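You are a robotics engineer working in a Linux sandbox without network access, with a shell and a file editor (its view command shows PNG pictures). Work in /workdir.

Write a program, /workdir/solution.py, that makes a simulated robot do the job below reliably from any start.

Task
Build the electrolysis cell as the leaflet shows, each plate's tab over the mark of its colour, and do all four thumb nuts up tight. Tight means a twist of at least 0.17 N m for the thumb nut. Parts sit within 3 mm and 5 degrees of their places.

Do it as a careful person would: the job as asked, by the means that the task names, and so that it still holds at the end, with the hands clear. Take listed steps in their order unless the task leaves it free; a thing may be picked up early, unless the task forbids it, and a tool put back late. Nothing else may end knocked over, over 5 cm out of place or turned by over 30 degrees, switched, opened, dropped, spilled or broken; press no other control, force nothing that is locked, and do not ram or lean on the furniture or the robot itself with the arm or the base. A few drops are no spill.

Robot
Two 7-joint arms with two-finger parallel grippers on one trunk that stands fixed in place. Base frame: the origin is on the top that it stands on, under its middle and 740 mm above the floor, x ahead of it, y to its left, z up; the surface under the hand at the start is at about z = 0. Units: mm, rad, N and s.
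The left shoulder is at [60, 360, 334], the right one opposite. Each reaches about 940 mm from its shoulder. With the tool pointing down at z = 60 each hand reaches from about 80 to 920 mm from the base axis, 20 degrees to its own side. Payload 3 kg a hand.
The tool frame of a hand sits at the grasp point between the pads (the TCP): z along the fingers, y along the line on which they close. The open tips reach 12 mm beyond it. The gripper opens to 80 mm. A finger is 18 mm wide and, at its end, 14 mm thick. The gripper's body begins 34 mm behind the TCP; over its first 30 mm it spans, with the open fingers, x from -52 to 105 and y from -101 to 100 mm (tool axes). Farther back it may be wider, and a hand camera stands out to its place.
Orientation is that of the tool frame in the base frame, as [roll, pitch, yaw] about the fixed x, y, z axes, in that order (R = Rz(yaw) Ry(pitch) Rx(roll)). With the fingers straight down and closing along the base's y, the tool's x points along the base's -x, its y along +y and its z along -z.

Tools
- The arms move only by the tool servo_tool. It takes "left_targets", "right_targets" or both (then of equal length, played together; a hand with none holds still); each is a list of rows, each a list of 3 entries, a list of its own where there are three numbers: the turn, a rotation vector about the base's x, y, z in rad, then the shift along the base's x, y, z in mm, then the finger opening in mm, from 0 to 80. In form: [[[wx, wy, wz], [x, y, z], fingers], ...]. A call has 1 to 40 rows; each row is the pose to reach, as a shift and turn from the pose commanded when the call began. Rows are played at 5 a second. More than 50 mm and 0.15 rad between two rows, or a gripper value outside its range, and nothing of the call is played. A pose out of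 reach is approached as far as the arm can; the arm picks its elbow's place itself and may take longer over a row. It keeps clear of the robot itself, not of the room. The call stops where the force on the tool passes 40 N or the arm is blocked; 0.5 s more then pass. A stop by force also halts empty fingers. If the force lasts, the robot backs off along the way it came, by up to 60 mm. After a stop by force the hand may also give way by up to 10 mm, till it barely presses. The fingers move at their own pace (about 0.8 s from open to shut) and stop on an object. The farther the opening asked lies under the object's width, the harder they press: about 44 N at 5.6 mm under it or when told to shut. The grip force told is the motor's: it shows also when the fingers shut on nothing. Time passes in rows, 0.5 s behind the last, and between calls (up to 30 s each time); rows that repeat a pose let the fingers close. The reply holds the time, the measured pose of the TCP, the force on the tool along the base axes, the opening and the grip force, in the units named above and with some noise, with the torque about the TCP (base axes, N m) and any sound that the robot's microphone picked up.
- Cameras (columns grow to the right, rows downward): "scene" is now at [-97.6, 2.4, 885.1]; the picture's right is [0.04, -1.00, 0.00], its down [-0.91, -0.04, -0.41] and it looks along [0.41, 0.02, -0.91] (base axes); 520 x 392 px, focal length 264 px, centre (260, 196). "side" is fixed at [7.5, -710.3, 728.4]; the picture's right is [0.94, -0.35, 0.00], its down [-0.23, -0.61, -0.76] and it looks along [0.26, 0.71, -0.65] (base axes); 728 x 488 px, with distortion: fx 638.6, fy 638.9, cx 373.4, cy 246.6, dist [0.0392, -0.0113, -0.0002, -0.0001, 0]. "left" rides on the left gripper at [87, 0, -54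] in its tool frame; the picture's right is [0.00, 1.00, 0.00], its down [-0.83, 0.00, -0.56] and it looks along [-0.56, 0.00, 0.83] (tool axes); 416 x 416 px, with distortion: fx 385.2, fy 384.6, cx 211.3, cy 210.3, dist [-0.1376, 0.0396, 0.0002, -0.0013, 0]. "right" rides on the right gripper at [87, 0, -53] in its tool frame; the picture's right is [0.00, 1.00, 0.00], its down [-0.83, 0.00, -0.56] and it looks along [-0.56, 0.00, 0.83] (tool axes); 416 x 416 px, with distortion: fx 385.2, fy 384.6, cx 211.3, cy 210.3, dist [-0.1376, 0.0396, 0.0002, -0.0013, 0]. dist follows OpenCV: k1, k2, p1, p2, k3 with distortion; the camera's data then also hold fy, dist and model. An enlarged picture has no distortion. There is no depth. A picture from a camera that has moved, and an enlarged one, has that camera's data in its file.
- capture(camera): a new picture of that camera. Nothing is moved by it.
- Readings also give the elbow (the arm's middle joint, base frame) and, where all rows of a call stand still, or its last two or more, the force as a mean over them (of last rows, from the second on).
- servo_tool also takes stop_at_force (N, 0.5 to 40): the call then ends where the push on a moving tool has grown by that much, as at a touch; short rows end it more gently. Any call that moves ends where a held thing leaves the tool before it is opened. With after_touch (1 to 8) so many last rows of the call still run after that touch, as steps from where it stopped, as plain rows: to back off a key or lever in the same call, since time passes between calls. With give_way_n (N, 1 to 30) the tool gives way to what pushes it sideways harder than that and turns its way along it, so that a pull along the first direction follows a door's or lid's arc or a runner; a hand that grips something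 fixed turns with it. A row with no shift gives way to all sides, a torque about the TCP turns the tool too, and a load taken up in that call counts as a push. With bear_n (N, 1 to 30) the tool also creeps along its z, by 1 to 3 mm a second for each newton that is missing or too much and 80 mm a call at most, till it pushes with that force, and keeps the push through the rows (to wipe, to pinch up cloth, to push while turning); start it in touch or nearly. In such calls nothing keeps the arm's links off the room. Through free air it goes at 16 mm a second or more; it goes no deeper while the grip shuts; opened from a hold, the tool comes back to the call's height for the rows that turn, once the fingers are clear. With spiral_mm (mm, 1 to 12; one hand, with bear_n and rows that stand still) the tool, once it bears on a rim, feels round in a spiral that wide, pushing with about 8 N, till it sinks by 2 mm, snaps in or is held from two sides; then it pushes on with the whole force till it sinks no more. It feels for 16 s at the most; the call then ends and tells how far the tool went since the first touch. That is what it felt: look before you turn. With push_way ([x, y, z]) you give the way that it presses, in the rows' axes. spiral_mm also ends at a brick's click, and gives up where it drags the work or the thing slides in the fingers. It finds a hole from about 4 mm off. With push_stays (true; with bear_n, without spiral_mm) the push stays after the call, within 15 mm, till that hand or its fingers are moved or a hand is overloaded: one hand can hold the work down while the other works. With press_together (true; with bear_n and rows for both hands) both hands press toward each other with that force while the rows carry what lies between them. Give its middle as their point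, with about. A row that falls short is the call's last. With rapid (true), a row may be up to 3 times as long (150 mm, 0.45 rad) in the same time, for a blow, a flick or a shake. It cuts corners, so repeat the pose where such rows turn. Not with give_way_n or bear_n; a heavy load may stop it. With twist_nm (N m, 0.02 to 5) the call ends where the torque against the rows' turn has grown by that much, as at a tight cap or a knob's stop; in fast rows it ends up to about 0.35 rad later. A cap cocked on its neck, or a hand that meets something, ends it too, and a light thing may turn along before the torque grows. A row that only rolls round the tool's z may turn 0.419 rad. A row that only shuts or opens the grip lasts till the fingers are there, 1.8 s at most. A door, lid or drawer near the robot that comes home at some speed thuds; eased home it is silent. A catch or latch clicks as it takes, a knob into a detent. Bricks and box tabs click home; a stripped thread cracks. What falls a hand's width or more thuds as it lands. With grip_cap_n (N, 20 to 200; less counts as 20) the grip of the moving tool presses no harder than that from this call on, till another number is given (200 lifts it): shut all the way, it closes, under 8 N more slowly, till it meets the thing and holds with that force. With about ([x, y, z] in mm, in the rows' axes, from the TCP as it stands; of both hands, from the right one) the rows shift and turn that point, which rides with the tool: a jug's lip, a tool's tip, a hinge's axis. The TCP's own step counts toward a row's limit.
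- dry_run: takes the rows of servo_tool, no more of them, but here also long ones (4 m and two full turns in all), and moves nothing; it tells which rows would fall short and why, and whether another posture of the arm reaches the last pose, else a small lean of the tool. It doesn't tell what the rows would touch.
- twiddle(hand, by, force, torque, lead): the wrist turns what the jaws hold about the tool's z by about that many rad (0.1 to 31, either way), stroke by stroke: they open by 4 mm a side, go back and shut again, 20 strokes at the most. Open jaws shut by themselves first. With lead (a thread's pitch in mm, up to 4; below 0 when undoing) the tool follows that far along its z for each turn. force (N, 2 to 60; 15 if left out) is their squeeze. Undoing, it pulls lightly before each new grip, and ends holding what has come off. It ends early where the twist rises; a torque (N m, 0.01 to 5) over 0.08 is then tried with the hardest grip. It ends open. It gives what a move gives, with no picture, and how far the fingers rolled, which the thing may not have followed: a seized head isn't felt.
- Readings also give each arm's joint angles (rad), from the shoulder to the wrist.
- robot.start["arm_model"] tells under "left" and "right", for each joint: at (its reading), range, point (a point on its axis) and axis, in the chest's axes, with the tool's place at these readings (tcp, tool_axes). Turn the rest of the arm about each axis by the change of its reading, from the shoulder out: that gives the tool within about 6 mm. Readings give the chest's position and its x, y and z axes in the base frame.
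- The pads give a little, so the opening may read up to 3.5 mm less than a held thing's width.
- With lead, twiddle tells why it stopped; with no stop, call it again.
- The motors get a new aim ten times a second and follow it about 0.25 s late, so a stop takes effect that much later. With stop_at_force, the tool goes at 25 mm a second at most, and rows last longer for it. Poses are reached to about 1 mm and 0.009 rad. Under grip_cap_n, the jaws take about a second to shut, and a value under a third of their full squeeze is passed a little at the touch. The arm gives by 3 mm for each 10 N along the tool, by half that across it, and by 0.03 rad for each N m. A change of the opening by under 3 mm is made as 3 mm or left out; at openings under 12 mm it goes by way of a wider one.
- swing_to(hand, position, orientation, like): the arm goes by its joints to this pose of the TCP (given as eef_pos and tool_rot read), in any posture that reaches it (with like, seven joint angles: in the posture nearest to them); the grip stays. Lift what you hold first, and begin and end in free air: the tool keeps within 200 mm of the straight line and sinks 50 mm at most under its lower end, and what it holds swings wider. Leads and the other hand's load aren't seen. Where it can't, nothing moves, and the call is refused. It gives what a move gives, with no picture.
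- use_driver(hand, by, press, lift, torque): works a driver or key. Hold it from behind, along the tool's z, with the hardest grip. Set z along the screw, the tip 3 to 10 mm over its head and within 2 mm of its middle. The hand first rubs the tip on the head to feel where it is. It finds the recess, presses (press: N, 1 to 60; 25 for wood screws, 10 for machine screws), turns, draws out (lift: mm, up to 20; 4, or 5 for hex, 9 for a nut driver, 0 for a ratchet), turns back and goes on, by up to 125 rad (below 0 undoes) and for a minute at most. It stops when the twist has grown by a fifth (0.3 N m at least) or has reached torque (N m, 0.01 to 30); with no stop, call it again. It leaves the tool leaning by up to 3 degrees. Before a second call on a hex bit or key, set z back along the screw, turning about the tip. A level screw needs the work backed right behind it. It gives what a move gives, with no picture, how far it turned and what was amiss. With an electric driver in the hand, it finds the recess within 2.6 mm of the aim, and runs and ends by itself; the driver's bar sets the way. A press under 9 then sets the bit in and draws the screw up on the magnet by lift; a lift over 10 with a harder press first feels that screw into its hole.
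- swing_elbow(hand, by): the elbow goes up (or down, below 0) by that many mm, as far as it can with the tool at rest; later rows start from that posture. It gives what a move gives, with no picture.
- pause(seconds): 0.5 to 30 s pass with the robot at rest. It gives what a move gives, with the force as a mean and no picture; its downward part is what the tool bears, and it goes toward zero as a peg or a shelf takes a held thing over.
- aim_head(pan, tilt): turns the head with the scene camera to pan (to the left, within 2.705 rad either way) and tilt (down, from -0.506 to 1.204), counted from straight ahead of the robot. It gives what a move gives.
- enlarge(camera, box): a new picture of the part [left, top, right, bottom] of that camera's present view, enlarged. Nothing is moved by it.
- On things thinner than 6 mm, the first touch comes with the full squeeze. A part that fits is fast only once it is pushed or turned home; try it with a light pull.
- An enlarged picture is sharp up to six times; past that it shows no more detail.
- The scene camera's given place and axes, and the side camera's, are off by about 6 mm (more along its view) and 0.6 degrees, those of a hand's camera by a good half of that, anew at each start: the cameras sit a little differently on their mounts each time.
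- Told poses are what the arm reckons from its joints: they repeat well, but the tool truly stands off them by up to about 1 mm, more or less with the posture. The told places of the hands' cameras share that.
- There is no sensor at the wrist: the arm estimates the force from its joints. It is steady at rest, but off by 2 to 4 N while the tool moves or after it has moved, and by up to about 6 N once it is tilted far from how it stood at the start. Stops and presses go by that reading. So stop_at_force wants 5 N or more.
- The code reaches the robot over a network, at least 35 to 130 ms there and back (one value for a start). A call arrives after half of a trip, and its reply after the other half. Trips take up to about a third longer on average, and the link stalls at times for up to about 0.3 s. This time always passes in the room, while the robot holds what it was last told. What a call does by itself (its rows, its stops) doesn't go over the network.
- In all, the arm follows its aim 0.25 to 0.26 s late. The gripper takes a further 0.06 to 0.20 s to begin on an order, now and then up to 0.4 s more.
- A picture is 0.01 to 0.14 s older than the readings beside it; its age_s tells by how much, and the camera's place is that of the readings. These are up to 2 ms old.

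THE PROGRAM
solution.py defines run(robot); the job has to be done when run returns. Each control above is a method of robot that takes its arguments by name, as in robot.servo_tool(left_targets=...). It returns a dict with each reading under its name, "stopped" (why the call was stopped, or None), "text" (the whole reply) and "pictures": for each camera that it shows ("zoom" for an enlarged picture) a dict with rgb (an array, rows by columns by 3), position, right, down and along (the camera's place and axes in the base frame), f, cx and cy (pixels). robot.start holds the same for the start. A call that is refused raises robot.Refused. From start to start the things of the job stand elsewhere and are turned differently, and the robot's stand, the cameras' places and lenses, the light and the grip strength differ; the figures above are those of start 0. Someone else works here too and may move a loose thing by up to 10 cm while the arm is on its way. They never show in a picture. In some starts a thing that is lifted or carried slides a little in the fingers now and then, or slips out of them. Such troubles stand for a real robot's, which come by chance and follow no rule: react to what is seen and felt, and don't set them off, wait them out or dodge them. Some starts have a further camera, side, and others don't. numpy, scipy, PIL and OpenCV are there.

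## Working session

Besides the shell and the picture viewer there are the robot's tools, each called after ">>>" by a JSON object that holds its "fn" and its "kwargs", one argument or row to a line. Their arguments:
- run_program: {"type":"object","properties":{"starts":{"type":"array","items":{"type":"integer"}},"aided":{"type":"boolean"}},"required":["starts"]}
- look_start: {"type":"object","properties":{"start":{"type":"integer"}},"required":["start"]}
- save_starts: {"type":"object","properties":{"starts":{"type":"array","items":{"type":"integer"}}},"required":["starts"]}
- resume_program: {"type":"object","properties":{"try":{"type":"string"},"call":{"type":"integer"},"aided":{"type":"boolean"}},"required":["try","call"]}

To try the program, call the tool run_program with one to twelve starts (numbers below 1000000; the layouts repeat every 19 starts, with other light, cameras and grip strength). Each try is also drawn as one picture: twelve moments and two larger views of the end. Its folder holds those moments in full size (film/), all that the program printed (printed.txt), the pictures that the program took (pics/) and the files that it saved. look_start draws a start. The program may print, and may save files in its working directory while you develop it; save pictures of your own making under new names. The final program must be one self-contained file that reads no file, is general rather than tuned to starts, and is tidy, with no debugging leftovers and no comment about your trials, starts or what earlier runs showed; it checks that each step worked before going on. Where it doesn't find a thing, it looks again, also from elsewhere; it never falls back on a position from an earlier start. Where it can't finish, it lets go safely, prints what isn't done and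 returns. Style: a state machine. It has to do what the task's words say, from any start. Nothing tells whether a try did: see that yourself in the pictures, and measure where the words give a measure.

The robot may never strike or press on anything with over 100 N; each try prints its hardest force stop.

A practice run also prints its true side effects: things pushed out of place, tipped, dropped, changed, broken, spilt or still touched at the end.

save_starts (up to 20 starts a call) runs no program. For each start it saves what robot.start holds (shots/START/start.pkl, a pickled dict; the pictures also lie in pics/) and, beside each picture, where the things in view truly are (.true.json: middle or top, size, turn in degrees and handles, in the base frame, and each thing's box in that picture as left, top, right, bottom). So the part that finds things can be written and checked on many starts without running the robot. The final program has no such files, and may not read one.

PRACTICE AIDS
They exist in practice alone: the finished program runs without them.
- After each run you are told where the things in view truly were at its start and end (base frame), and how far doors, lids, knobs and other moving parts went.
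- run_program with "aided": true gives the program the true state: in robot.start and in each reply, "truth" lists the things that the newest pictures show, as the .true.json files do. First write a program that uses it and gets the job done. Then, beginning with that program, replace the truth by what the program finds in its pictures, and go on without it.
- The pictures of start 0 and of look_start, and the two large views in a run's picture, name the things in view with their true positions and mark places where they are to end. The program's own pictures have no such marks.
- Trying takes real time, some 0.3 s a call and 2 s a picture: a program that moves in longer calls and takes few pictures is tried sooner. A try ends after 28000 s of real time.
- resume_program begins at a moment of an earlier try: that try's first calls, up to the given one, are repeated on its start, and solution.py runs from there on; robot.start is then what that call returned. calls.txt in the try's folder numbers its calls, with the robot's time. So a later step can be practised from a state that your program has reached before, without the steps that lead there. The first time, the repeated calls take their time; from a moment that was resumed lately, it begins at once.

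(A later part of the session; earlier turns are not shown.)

```bash
cd /workdir/dev; ls -la; cat m0_head.py m1_body.py m2_arms.py
```

```text
total 420
drwxr-xr-x 2 agent agent   4096 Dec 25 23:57 .
drwxr-xr-x 8 agent agent   4096 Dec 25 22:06 ..
-rw-r--r-- 1 agent agent    578 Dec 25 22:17 an3.py
-rw-r--r-- 1 agent agent   2199 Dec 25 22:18 an4.py
-rw-r--r-- 1 agent agent   2270 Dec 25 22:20 an5.py
-rw-r--r-- 1 agent agent   2988 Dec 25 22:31 an6.py
-rw-r--r-- 1 agent agent    673 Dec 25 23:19 an7.py
-rw-r--r-- 1 agent agent   1397 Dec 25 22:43 dbg.py
-rw-r--r-- 1 agent agent   1739 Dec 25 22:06 e1.py
-rw-r--r-- 1 agent agent    818 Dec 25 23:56 e10.py
-rw-r--r-- 1 agent agent   1451 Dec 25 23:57 e11.py
-rw-r--r-- 1 agent agent   1898 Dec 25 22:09 e2.py
-rw-r--r-- 1 agent agent   2679 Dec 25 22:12 e3.py
-rw-r--r-- 1 agent agent   2356 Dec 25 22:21 e4.py
-rw-r--r-- 1 agent agent   2812 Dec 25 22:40 e5.py
-rw-r--r-- 1 agent agent   3014 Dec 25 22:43 e6.py
-rw-r--r-- 1 agent agent   3054 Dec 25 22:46 e7.py
-rw-r--r-- 1 agent agent    956 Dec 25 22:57 e8.py
-rw-r--r-- 1 agent agent   6125 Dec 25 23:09 e9.py
-rw-r--r-- 1 agent agent   2128 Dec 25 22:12 kin0.py
-rw-r--r-- 1 agent agent   1275 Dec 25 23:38 lib.py
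-rw-r--r-- 1 agent agent    135 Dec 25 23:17 load.py
-rw-r--r-- 1 agent agent   1897 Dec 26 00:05 m0_head.py
-rw-r--r-- 1 agent agent  13730 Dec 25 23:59 m1_body.py
-rw-r--r-- 1 agent agent   2892 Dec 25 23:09 m2_arms.py
-rw-r--r-- 1 agent agent  12005 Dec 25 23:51 m3_shapes.py
-rw-r--r-- 1 agent agent  15192 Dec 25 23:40 m4_sight.py
-rw-r--r-- 1 agent agent  15712 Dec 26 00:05 m5_plan.py
-rw-r--r-- 1 agent agent    796 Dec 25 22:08 mont.py
-rw-r--r-- 1 agent agent   6887 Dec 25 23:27 mounts.pkl
-rw-r--r-- 1 agent agent    638 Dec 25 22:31 par3.pkl
-rw-r--r-- 1 agent agent    959 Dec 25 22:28 t1.py
-rw-r--r-- 1 agent agent   1452 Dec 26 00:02 t10.py
-rw-r--r-- 1 agent agent    811 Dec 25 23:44 t11.py
-rw-r--r-- 1 agent agent    993 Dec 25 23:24 t2.py
-rw-r--r-- 1 agent agent 146306 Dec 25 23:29 t3.pkl
-rw-r--r-- 1 agent agent   2129 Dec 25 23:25 t3.py
-rw-r--r-- 1 agent agent    882 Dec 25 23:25 t4.py
-rw-r--r-- 1 agent agent   2021 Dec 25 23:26 t5.py
-rw-r--r-- 1 agent agent  48217 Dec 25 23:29 t6.pkl
-rw-r--r-- 1 agent agent   1356 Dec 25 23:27 t6.py
-rw-r--r-- 1 agent agent   2205 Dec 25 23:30 t7.py
-rw-r--r-- 1 agent agent   1412 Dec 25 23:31 t8.py
-rw-r--r-- 1 agent agent   3256 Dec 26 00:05 t9.py
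-rw-r--r-- 1 agent agent   3782 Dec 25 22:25 v0.py
-rw-r--r-- 1 agent agent   2236 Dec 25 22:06 xlib.py
"""Builds the electrolysis cell: five sheets, the top block, two clamp bars and four thumb nuts.

The head camera finds things roughly. The hand cameras, calibrated on the cell's coloured marks,
fit edge models of the parts before each grip, in the grip, and after each part is put on.
Lengths are in mm, angles in rad; a pose is a 4 x 4 matrix in the base frame.
"""
import itertools
import math
from dataclasses import dataclass, field, replace
from enum import Enum

import cv2
import numpy as np
from scipy.spatial.transform import Rotation

HANDS = ("left", "right")
OTHER = {"left": "right", "right": "left"}


class Trouble(Exception):
    """A step did not work out; the state machine decides what to try next."""


# ---------------------------------------------------------------- poses

def pose(shift=(0, 0, 0), turn=(0, 0, 0)):
    """The pose with this position and rotation vector."""
    T = np.eye(4)
    T[:3, :3] = Rotation.from_rotvec(np.array(turn, float)).as_matrix()
    T[:3, 3] = shift
    return T


def flat(x, y, z, yaw):
    return pose((x, y, z), (0, 0, yaw))


def moved(T, shift):
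    """T shifted along the base axes."""
    return pose(shift) @ T


def inverse(T):
    return np.linalg.inv(T)


def carry(T, points):
    return np.asarray(points, float) @ T[:3, :3].T + T[:3, 3]


def turn_of(R):
    return Rotation.from_matrix(R[:3, :3]).as_rotvec()


def yaw_of(T):
    return math.atan2(T[1, 0], T[0, 0])


def tilt_of(T):
    return math.acos(min(1.0, abs(T[2, 2])))


def apart(A, B):
    """The distance and the angle between two poses."""
    return np.linalg.norm(A[:3, 3] - B[:3, 3]), np.linalg.norm(turn_of(A @ inverse(B)))


def between(A, B, share):
    T = pose(turn=share * turn_of(B @ inverse(A))) @ A
    T[:3, 3] = A[:3, 3] + share * (B[:3, 3] - A[:3, 3])
    return T


DOWN = pose(turn=(math.pi, 0, 0))
HALF_TURN = pose(turn=(0, 0, math.pi))


# ---------------------------------------------------------------- the arms
# The right arm is modelled; the left one is its mirror image.

LINKS = ((0, 333, 0), (0, 0, -1), (0, 316, 1), (82.5, 0, 1), (-82.5, 384, -1), (0, 0, 1), (88, 0, 1))
FOOT = np.array([60.0, -360.0, 1.0])
TOOL_LENGTH = 207.0
JOINT_SIGN = np.array([1, 1, 1, -1, 1, -1, 1.0])
JOINT_ZERO = np.array([0, 0, 0, 0, 0, math.pi, math.pi])
JOINT_LOW = np.array([-2.86, -1.725, -2.86, 0.11, -2.86, -0.57, -3.645])
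JOINT_HIGH = np.array([2.86, 1.725, 2.86, 3.035, 2.86, 3.12, 2.075])
MIRROR = {"right": np.eye(4), "left": np.diag([1.0, -1, 1, 1])}
PARKED = np.array([0.3, -0.45, 0, 1.4, 0, 1.6, -0.8])

# Spheres that cover an arm: link, centre in the link's frame, radius.
SPHERES = np.array(
    [(0, 0, 0, 40, 78), (0, 0, 0, 90, 72), (0, -85, 0, 50, 70),
     (1, 0, 0, -190, 60), (1, 0, 0, -130, 60), (1, 0, -35, -70, 60), (1, 0, -30, 0, 60), (1, 0, -70, 0, 60),
     (2, 0, 0, 30, 60), (2, 0, 0, 70, 60), (2, 0, -70, 35, 60), (2, 0, -120, 0, 60), (2, 0, -170, 0, 60),
     (3, 0, 0, -100, 58), (3, 40, 30, -40, 56), (3, 82, 60, 0, 55), (3, 82, 20, 0, 55),
     (4, 0, 0, 20, 55), (4, 0, 0, 60, 55), (4, -45, 45, 30, 56), (4, -82, 100, 0, 58),
     (5, 0, 0, -230, 58), (5, 0, 35, -180, 50), (5, 0, 75, -130, 32), (5, 0, 82, -80, 34),
     (5, 0, 50, 0, 52), (5, 0, 70, 0, 50), (6, 0, 0, 0, 52), (6, 88, 32, 0, 48), (6, 88, -10, 0, 48),
     (7, 0, 0, -140, 47), (7, 0, -65, -122, 28), (7, 87, 0, -54, 22), (7, 55, 0, -75, 22), (7, -20, 0, -70, 32)]
    + [(7, 0, y, z, 33) for y in (-68, -34, 0, 34, 68) for z in (-66, -80)], float)
SPHERE_LINK = SPHERES[:, 0].astype(int)
RADII = SPHERES[:, 4]
UPPER, LOWER = SPHERE_LINK <= 2, SPHERE_LINK >= 5
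MOVING = SPHERE_LINK >= 3
# The post that carries the head leans back from the origin.
POST = np.array([(-8, 0, 20, 48), (-5, 0, 60, 30)] + [(-25 - 0.17 * z, 0, z, 30) for z in range(100, 900, 40)], float)
BODY_MARGIN = 31.0
FINGERTIPS = np.array([(x, y, 12.0) for x in (-48, 48) for y in (-56, 56)])


def link_step(i, angle):
    a, d, sin_twist = LINKS[i]
    cos_twist = 1 - abs(sin_twist)
    c, s = np.cos(angle), np.sin(angle)
    zero = np.zeros_like(c)
    rows = [[c, -s, zero, zero + a],
            [s * cos_twist, c * cos_twist, zero - sin_twist, zero - d * sin_twist],
            [s * sin_twist, c * sin_twist, zero + cos_twist, zero + d * cos_twist],
            [zero, zero, zero, zero + 1]]
    return np.moveaxis(np.array(rows), -1, 0)


def link_frames(q):
    """The right arm's eight frames, the last one at the TCP, for each row of joint angles."""
    q = np.atleast_2d(q) * JOINT_SIGN + JOINT_ZERO
    frames = [np.tile(pose(FOOT), (len(q), 1, 1))]
    for i in range(7):
        frames.append(frames[-1] @ link_step(i, q[:, i]))
    frames[7][:, :3, 3] += TOOL_LENGTH * frames[7][:, :3, 2]
    return np.stack(frames, 1)


def tool_poses(hand, q):
    return MIRROR[hand] @ link_frames(q)[:, 7] @ MIRROR[hand]


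def sphere_centres(hand, q):
    frames = link_frames(q)[:, SPHERE_LINK]
    centres = np.einsum("nkij,kj->nki", frames[..., :3, :3], SPHERES[:, 1:4]) + frames[..., :3, 3]
    return centres @ MIRROR[hand][:3, :3]


def postures(hand, T):
    """Joint angles that give the tool pose T, in closed form for a sweep of the last joint."""
    T = MIRROR[hand] @ T @ MIRROR[hand]
    q7 = np.linspace(JOINT_LOW[6], JOINT_HIGH[6], 150) + JOINT_ZERO[6]
    R6 = T[:3, :3] @ link_step(6, q7)[:, :3, :3].transpose(0, 2, 1)
    to_shoulder = FOOT + (0, 0, 333) - (T[:3, 3] - TOOL_LENGTH * T[:3, 2] - 88 * R6[:, :, 0])
    upper, fore = math.hypot(82.5, 316), math.hypot(82.5, 384)
    cos_elbow = (upper ** 2 + fore ** 2 - (to_shoulder ** 2).sum(1)) / (2 * upper * fore)
    q4 = np.arccos(np.clip(cos_elbow, -1, 1)) - math.pi - math.atan2(82.5, 316) - math.atan2(82.5, 384)
    vx = 82.5 - 82.5 * np.cos(q4) - 316 * np.sin(q4)
    vy = 82.5 * np.sin(q4) - 316 * np.cos(q4) - 384
    v6 = np.einsum("nij,ni->nj", R6, to_shoulder)
    good = np.flatnonzero((abs(cos_elbow) < 0.995) & (abs(v6[:, 2]) < abs(vx)))
    q5 = np.arcsin(v6[good, 2] / vx[good])
    q5 = np.concatenate([q5, math.pi - q5])
    q4, q7, R6, vx, vy, v6 = (a[np.tile(good, 2)] for a in (q4, q7, R6, vx, vy, v6))
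    q6 = np.arctan2(vy, vx * np.cos(q5)) - np.arctan2(v6[:, 1], v6[:, 0])
    R3 = R6 @ (link_step(3, q4) @ link_step(4, q5) @ link_step(5, q6))[:, :3, :3].transpose(0, 2, 1)
    q = np.concatenate([
        np.stack([np.arctan2(s * R3[:, 1, 2], s * R3[:, 0, 2]), s * np.arccos(np.clip(R3[:, 2, 2], -1, 1)),
                  np.arctan2(s * R3[:, 2, 1], -s * R3[:, 2, 0]), q4, q5, q6, q7], 1) for s in (1, -1)])
    middle = (JOINT_LOW + JOINT_HIGH) / 2
    q = ((q - JOINT_ZERO) * JOINT_SIGN - middle + math.pi) % math.tau - math.pi + middle
    return q[((q > JOINT_LOW) & (q < JOINT_HIGH)).all(1) & (abs(q[:, 2]) < 2.0)]


def follow(hand, q, goal):
    """The postures along a straight move from q to the pose goal, or None if it falls short."""
    start = link_frames(q)[0, 7]
    goal = MIRROR[hand] @ goal @ MIRROR[hand]
    distance, angle = apart(start, goal)
    steps = max(1, math.ceil(distance / 25), math.ceil(angle / 0.15))
    path, q = [], np.array(q, float)
    for step in range(1, steps + 1):
        aim = between(start, goal, step / steps)
        for _ in range(12):
            frames = link_frames(q)[0]
            tool = frames[7]
            error = np.r_[aim[:3, 3] - tool[:3, 3], 300 * turn_of(aim[:3, :3] @ tool[:3, :3].T)]
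            if np.linalg.norm(error) < 0.5:
                break
            axes = frames[1:, :3, 2] * JOINT_SIGN[:, None]
            J = np.c_[np.cross(axes, tool[:3, 3] - frames[1:, :3, 3]), 300 * axes].T
            for _ in range(2):
                change = J.T @ np.linalg.solve(J @ J.T + 25 * np.eye(6), error)
                J = J * ~(((q >= JOINT_HIGH) & (change > 0)) | ((q <= JOINT_LOW) & (change < 0)))
            q = np.clip(q + change, JOINT_LOW, JOINT_HIGH)
        else:
            return None
        path.append(q)


def gaps(centres, radii, others, other_radii):
    """The least gap between two sets of spheres, for each posture."""
    squares = ((centres ** 2).sum(-1)[..., None] + (others ** 2).sum(-1)[..., None, :]
               - 2 * centres @ np.swapaxes(others, -1, -2))
    return (np.sqrt(np.maximum(squares, 0)) - radii[:, None] - other_radii).min((1, 2))


def off_slab(points, T, half):
    """How far points lie outside a box with the pose T and these half sizes."""
    d = abs((points - T[:3, 3]) @ T[:3, :3]) - half
    return np.linalg.norm(np.maximum(d, 0), axis=-1) + np.minimum(d.max(-1), 0)


LEAFLET_DEPTH, LEAFLET_WIDTH, LEAFLET_HEIGHT = 193.0, 420.0, 265.0
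TABLE_MIDDLE = np.array([330.0, 0, 0])


class Room:
    """What the arms have to keep clear of: each other, the post, the table, the leaflet, the cell."""

    def __init__(self):
        self.leaflet = None
        self.cell = None
        self.load = np.zeros((0, 3))    # the corners of a carried part, in the tool's frame

    def off_leaflet(self, points):
        """How far points lie from the leaflet's stand and from the wall behind it."""
        half = np.array([LEAFLET_DEPTH, LEAFLET_WIDTH, LEAFLET_HEIGHT]) / 2
        slope = self.leaflet[:3, :3] @ (-half[2], 0, half[0]) / math.hypot(half[0], half[2])
        stand = off_slab(points, self.leaflet @ pose(half * (1, 0, 1)), half)
        stand = np.maximum(stand, (points - self.leaflet[:3, 3]) @ slope - 3)
        return np.minimum(stand, self.leaflet[0, 3] + LEAFLET_DEPTH + 25 - points[..., 0])

    def clearance(self, hand, q, other=PARKED, travelling=False):
        """The room to spare for each posture; below 0 the posture is too close to something."""
        centres = sphere_centres(hand, q)
        moving, radii = centres[:, MOVING], RADII[MOVING]
        spare = [gaps(centres[:, LOWER], RADII[LOWER], centres[:, UPPER], RADII[UPPER]) - BODY_MARGIN,
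                 gaps(moving, radii, sphere_centres(OTHER[hand], other)[0], RADII) - BODY_MARGIN,
                 gaps(moving, radii, POST[:, :3], POST[:, 3]) - BODY_MARGIN]
        arm = SPHERE_LINK[MOVING] < 7
        spare.append((moving[:, arm, 2] - radii[arm]).min(1) - 50)
        if travelling:
            tools = tool_poses(hand, q)
            tips = np.r_[FINGERTIPS, self.load] @ tools[:, :3, :3].transpose(0, 2, 1) + tools[:, None, :3, 3]
            moving, radii = np.concatenate([moving, tips], 1), np.r_[radii, np.zeros(tips.shape[1])]
            spare.append((moving[..., 2] - radii).min(1) - 55)
            if self.cell is not None:
                body = off_slab(moving, self.cell @ pose((0, 0, 45)), np.array([75, 55, 45])) - radii
                spare.append(body.min(1) - 12)
        if self.leaflet is not None:
            spare.append((self.off_leaflet(moving) - radii).min(1) - (25 if travelling else 6))
        return np.min(spare, 0)

    def posture(self, hand, T, near=None, travelling=False):
        """The best clear posture for the tool pose T and its cost, or (None, inf)."""
        q = postures(hand, T)
        q = q[abs(q[:, 4]) < 1.9]
        if len(q) == 0:
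            return None, math.inf
        spare = self.clearance(hand, q, travelling=travelling)
        slack = np.minimum(q - JOINT_LOW, JOINT_HIGH - q)
        cost = (np.maximum(0, 1 - slack / (0.3, 0.3, 0.3, 0.12, 0.3, 0.3, 0.45)) ** 2).sum(1) * 2
        cost += 2.5 * np.maximum(0, 1 - spare / 25) + 0.25 * q[:, 2] ** 2 + 0.4 * q[:, 4] ** 2
        if near is not None:
            cost += 0.12 * abs(q - near).sum(1)
        cost[spare < 0] = math.inf
        best = cost.argmin()
        return (q[best], cost[best]) if cost[best] < math.inf else (None, math.inf)

    def glide(self, hand, q, goal, travelling=False):
        """The posture after a straight move from q to the goal, or None if that is not clear."""
        path = follow(hand, q, goal)
        if path is None:
            return None
        spare = self.clearance(hand, np.r_[[q], path], travelling=travelling)
        return path[-1] if spare.min() > min(0, spare[0]) - 3 else None

    def above(self, hand, q, height):
        """The posture higher up from which the tool can glide to where it is at q, or None."""
        tool = tool_poses(hand, q)[0]
        inward = (TABLE_MIDDLE - tool[:3, 3]) * (1, 1, 0)
        inward /= np.linalg.norm(inward) + 1e-6
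        for up, aside in ((1, 0), (1, 0.5), (0.6, 0), (0.6, 0.6), (0.3, 0.3)):
            high = self.glide(hand, q, moved(tool, height * (aside * inward + (0, 0, up))))
            if high is not None:
                return high
        return None

    def roll_range(self, hand, q):
        """How far the tool can roll back and forth about its z by the last joint alone."""
        reaches = []
        for way in (-1, 1):
            angles = np.arange(1, 30) * 0.2
            sweep = q + np.outer(angles * way * MIRROR[hand][1, 1], np.eye(7)[6])
            clear = (self.clearance(hand, sweep) > 0) & (sweep[:, 6] > JOINT_LOW[6] + 0.4) & (sweep[:, 6] < JOINT_HIGH[6] - 0.4)
            reaches.append(0.2 * np.argmin(clear))
        return reaches

    def leg_clear(self, hand, a, b, other):
        """Whether the joints can go straight from a to b, no closer to anything than at the ends."""
        q = np.linspace(a, b, 3 + int(abs(b - a).max() / 0.06))
        tools = tool_poses(hand, q)[:, :3, 3]
        chord = np.linspace(tools[0], tools[-1], 30)
        if np.linalg.norm(tools[:, None] - chord, axis=2).min(1).max() > 160:
            return False
        if tools[:, 2].min() < min(tools[0, 2], tools[-1, 2]) - 35:
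            return False
        spare = self.clearance(hand, q, other, travelling=True)
        return spare.min() >= min(0, spare[0], spare[-1]) - 1.5

    def route(self, hand, start, goal, other, barred=()):
        """The postures to swing through from start to goal: the shortest chain of clear legs."""
        def usable_leg(a, b):
            refused = any(abs(a - first).max() < 0.1 and abs(b - last).max() < 0.1 for first, last in barred)
            return not refused and self.leg_clear(hand, a, b, other)

        if usable_leg(start, goal):
            return [goal]
        stops = [start, goal]
        for end in (start, goal):
            tool = tool_poses(hand, end)[0]
            outward = tool[:3, 3] - MIRROR[hand][:3, :3] @ FOOT
            outward *= (1, 1, 0) / np.linalg.norm(outward[:2])
            for out, up in ((0, 90), (90, 70), (-70, 130)):
                path = follow(hand, end, moved(tool, out * outward + (0, 0, up)))
                if path is not None:
                    stops.append(path[-1])
        for q1, q7 in itertools.product((-1.2, -0.5, 0.1, 0.6, 1.0), (start[6], goal[6])):
            stops.append(np.array([q1, -0.15, 0, 2.2, 0, 1.1, q7]))
        stops = np.array(stops)
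        usable = self.clearance(hand, stops, other, travelling=True) > 5
        usable[:2] = True
        stops = stops[usable]
        length = abs(stops[:, None] - stops).max(2) + 0.2 * abs(stops[:, None] - stops).sum(2) + 0.8
        frontier, seen = [(0.0, [0])], set()
        while frontier:
            frontier.sort(key=lambda entry: entry[0] + length[entry[1][-1], 1] * (entry[1][-1] != 1))
            so_far, chain = frontier.pop(0)
            last = chain[-1]
            if last in seen or (len(chain) > 1 and not usable_leg(stops[chain[-2]], stops[last])):
                continue
            if last == 1:
                return list(stops[chain[1:]])
            seen.add(last)
            frontier += [(so_far + length[last, n], chain + [n]) for n in range(len(stops)) if n not in seen]
        raise Trouble(f"the {hand} arm has no clear way")



class Arms:
    """The robot's controls, in terms of poses."""

    def __init__(self, robot, room):
        self.robot, self.room, self.reading = robot, room, robot.start
        self.opening = {hand: 80.0 for hand in HANDS}
        self.aim = {hand: self.tool(hand) for hand in HANDS}

    def call(self, control, **arguments):
        try:
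            reply = getattr(self.robot, control)(**arguments)
        except self.robot.Refused as refusal:
            raise Trouble(f"{control} was refused: {refusal}") from refusal
        if "left_eef_pos" in reply:
            self.reading = reply
        return reply

    def tool(self, hand):
        T = pose(self.reading[f"{hand}_eef_pos"])
        T[:3, :3] = Rotation.from_euler("xyz", self.reading[f"{hand}_tool_rot"]).as_matrix()
        return T

    def joints(self, hand):
        return np.array(self.reading[f"{hand}_joint angles"], float)

    def width(self, hand):
        return self.reading[f"{hand}_gripper_width"]

    def play(self, hand, rows, goal=None, **options):
        """Plays rows that lead to the goal, and keeps track of the pose that the arm is told to hold."""
        reply = self.call("servo_tool", **{f"{hand}_targets": rows}, **options)
        tool = self.tool(hand)
        arrived = goal is not None and reply["stopped"] is None and apart(tool, goal)[0] < 2.5
        self.aim[hand] = between(goal, tool, 0.3) if arrived else tool
        return reply

    def rows(self, hand, goal, step=45.0):
        """The rows of a straight move from the present pose."""
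        tool = self.aim[hand]
        shift, turn = goal[:3, 3] - tool[:3, 3], turn_of(goal @ inverse(tool))
        count = min(38, max(1, math.ceil(np.linalg.norm(shift) / step), math.ceil(np.linalg.norm(turn) / 0.14)))
        return [[(turn * n / count).tolist(), (shift * n / count).tolist(), self.opening[hand]]
                for n in range(1, count + 1)]

    def still(self, hand, count):
        return [[[0, 0, 0], [0, 0, 0], self.opening[hand]]] * count

    def slide(self, hand, goal, step=45.0, **options):
        """Moves straight toward the goal; tells whether something stopped the move."""
        return self.play(hand, self.rows(hand, goal, step), goal, **options)["stopped"] is not None

    def fingers(self, hand, opening, **options):
        self.opening[hand] = float(np.clip(opening, 0, 80))
        return self.play(hand, self.still(hand, 1), self.aim[hand], **options)

    def swing(self, hand, q):
        T = tool_poses(hand, q)[0]
        self.call("swing_to", hand=hand, position=T[:3, 3].tolist(), like=q.tolist(),
                  orientation=Rotation.from_matrix(T[:3, :3]).as_euler("xyz").tolist())
        self.aim[hand] = self.tool(hand)

    def travel(self, hand, q):
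        for stop in self.room.route(hand, self.joints(hand), q, self.joints(OTHER[hand])):
            self.swing(hand, stop)
```

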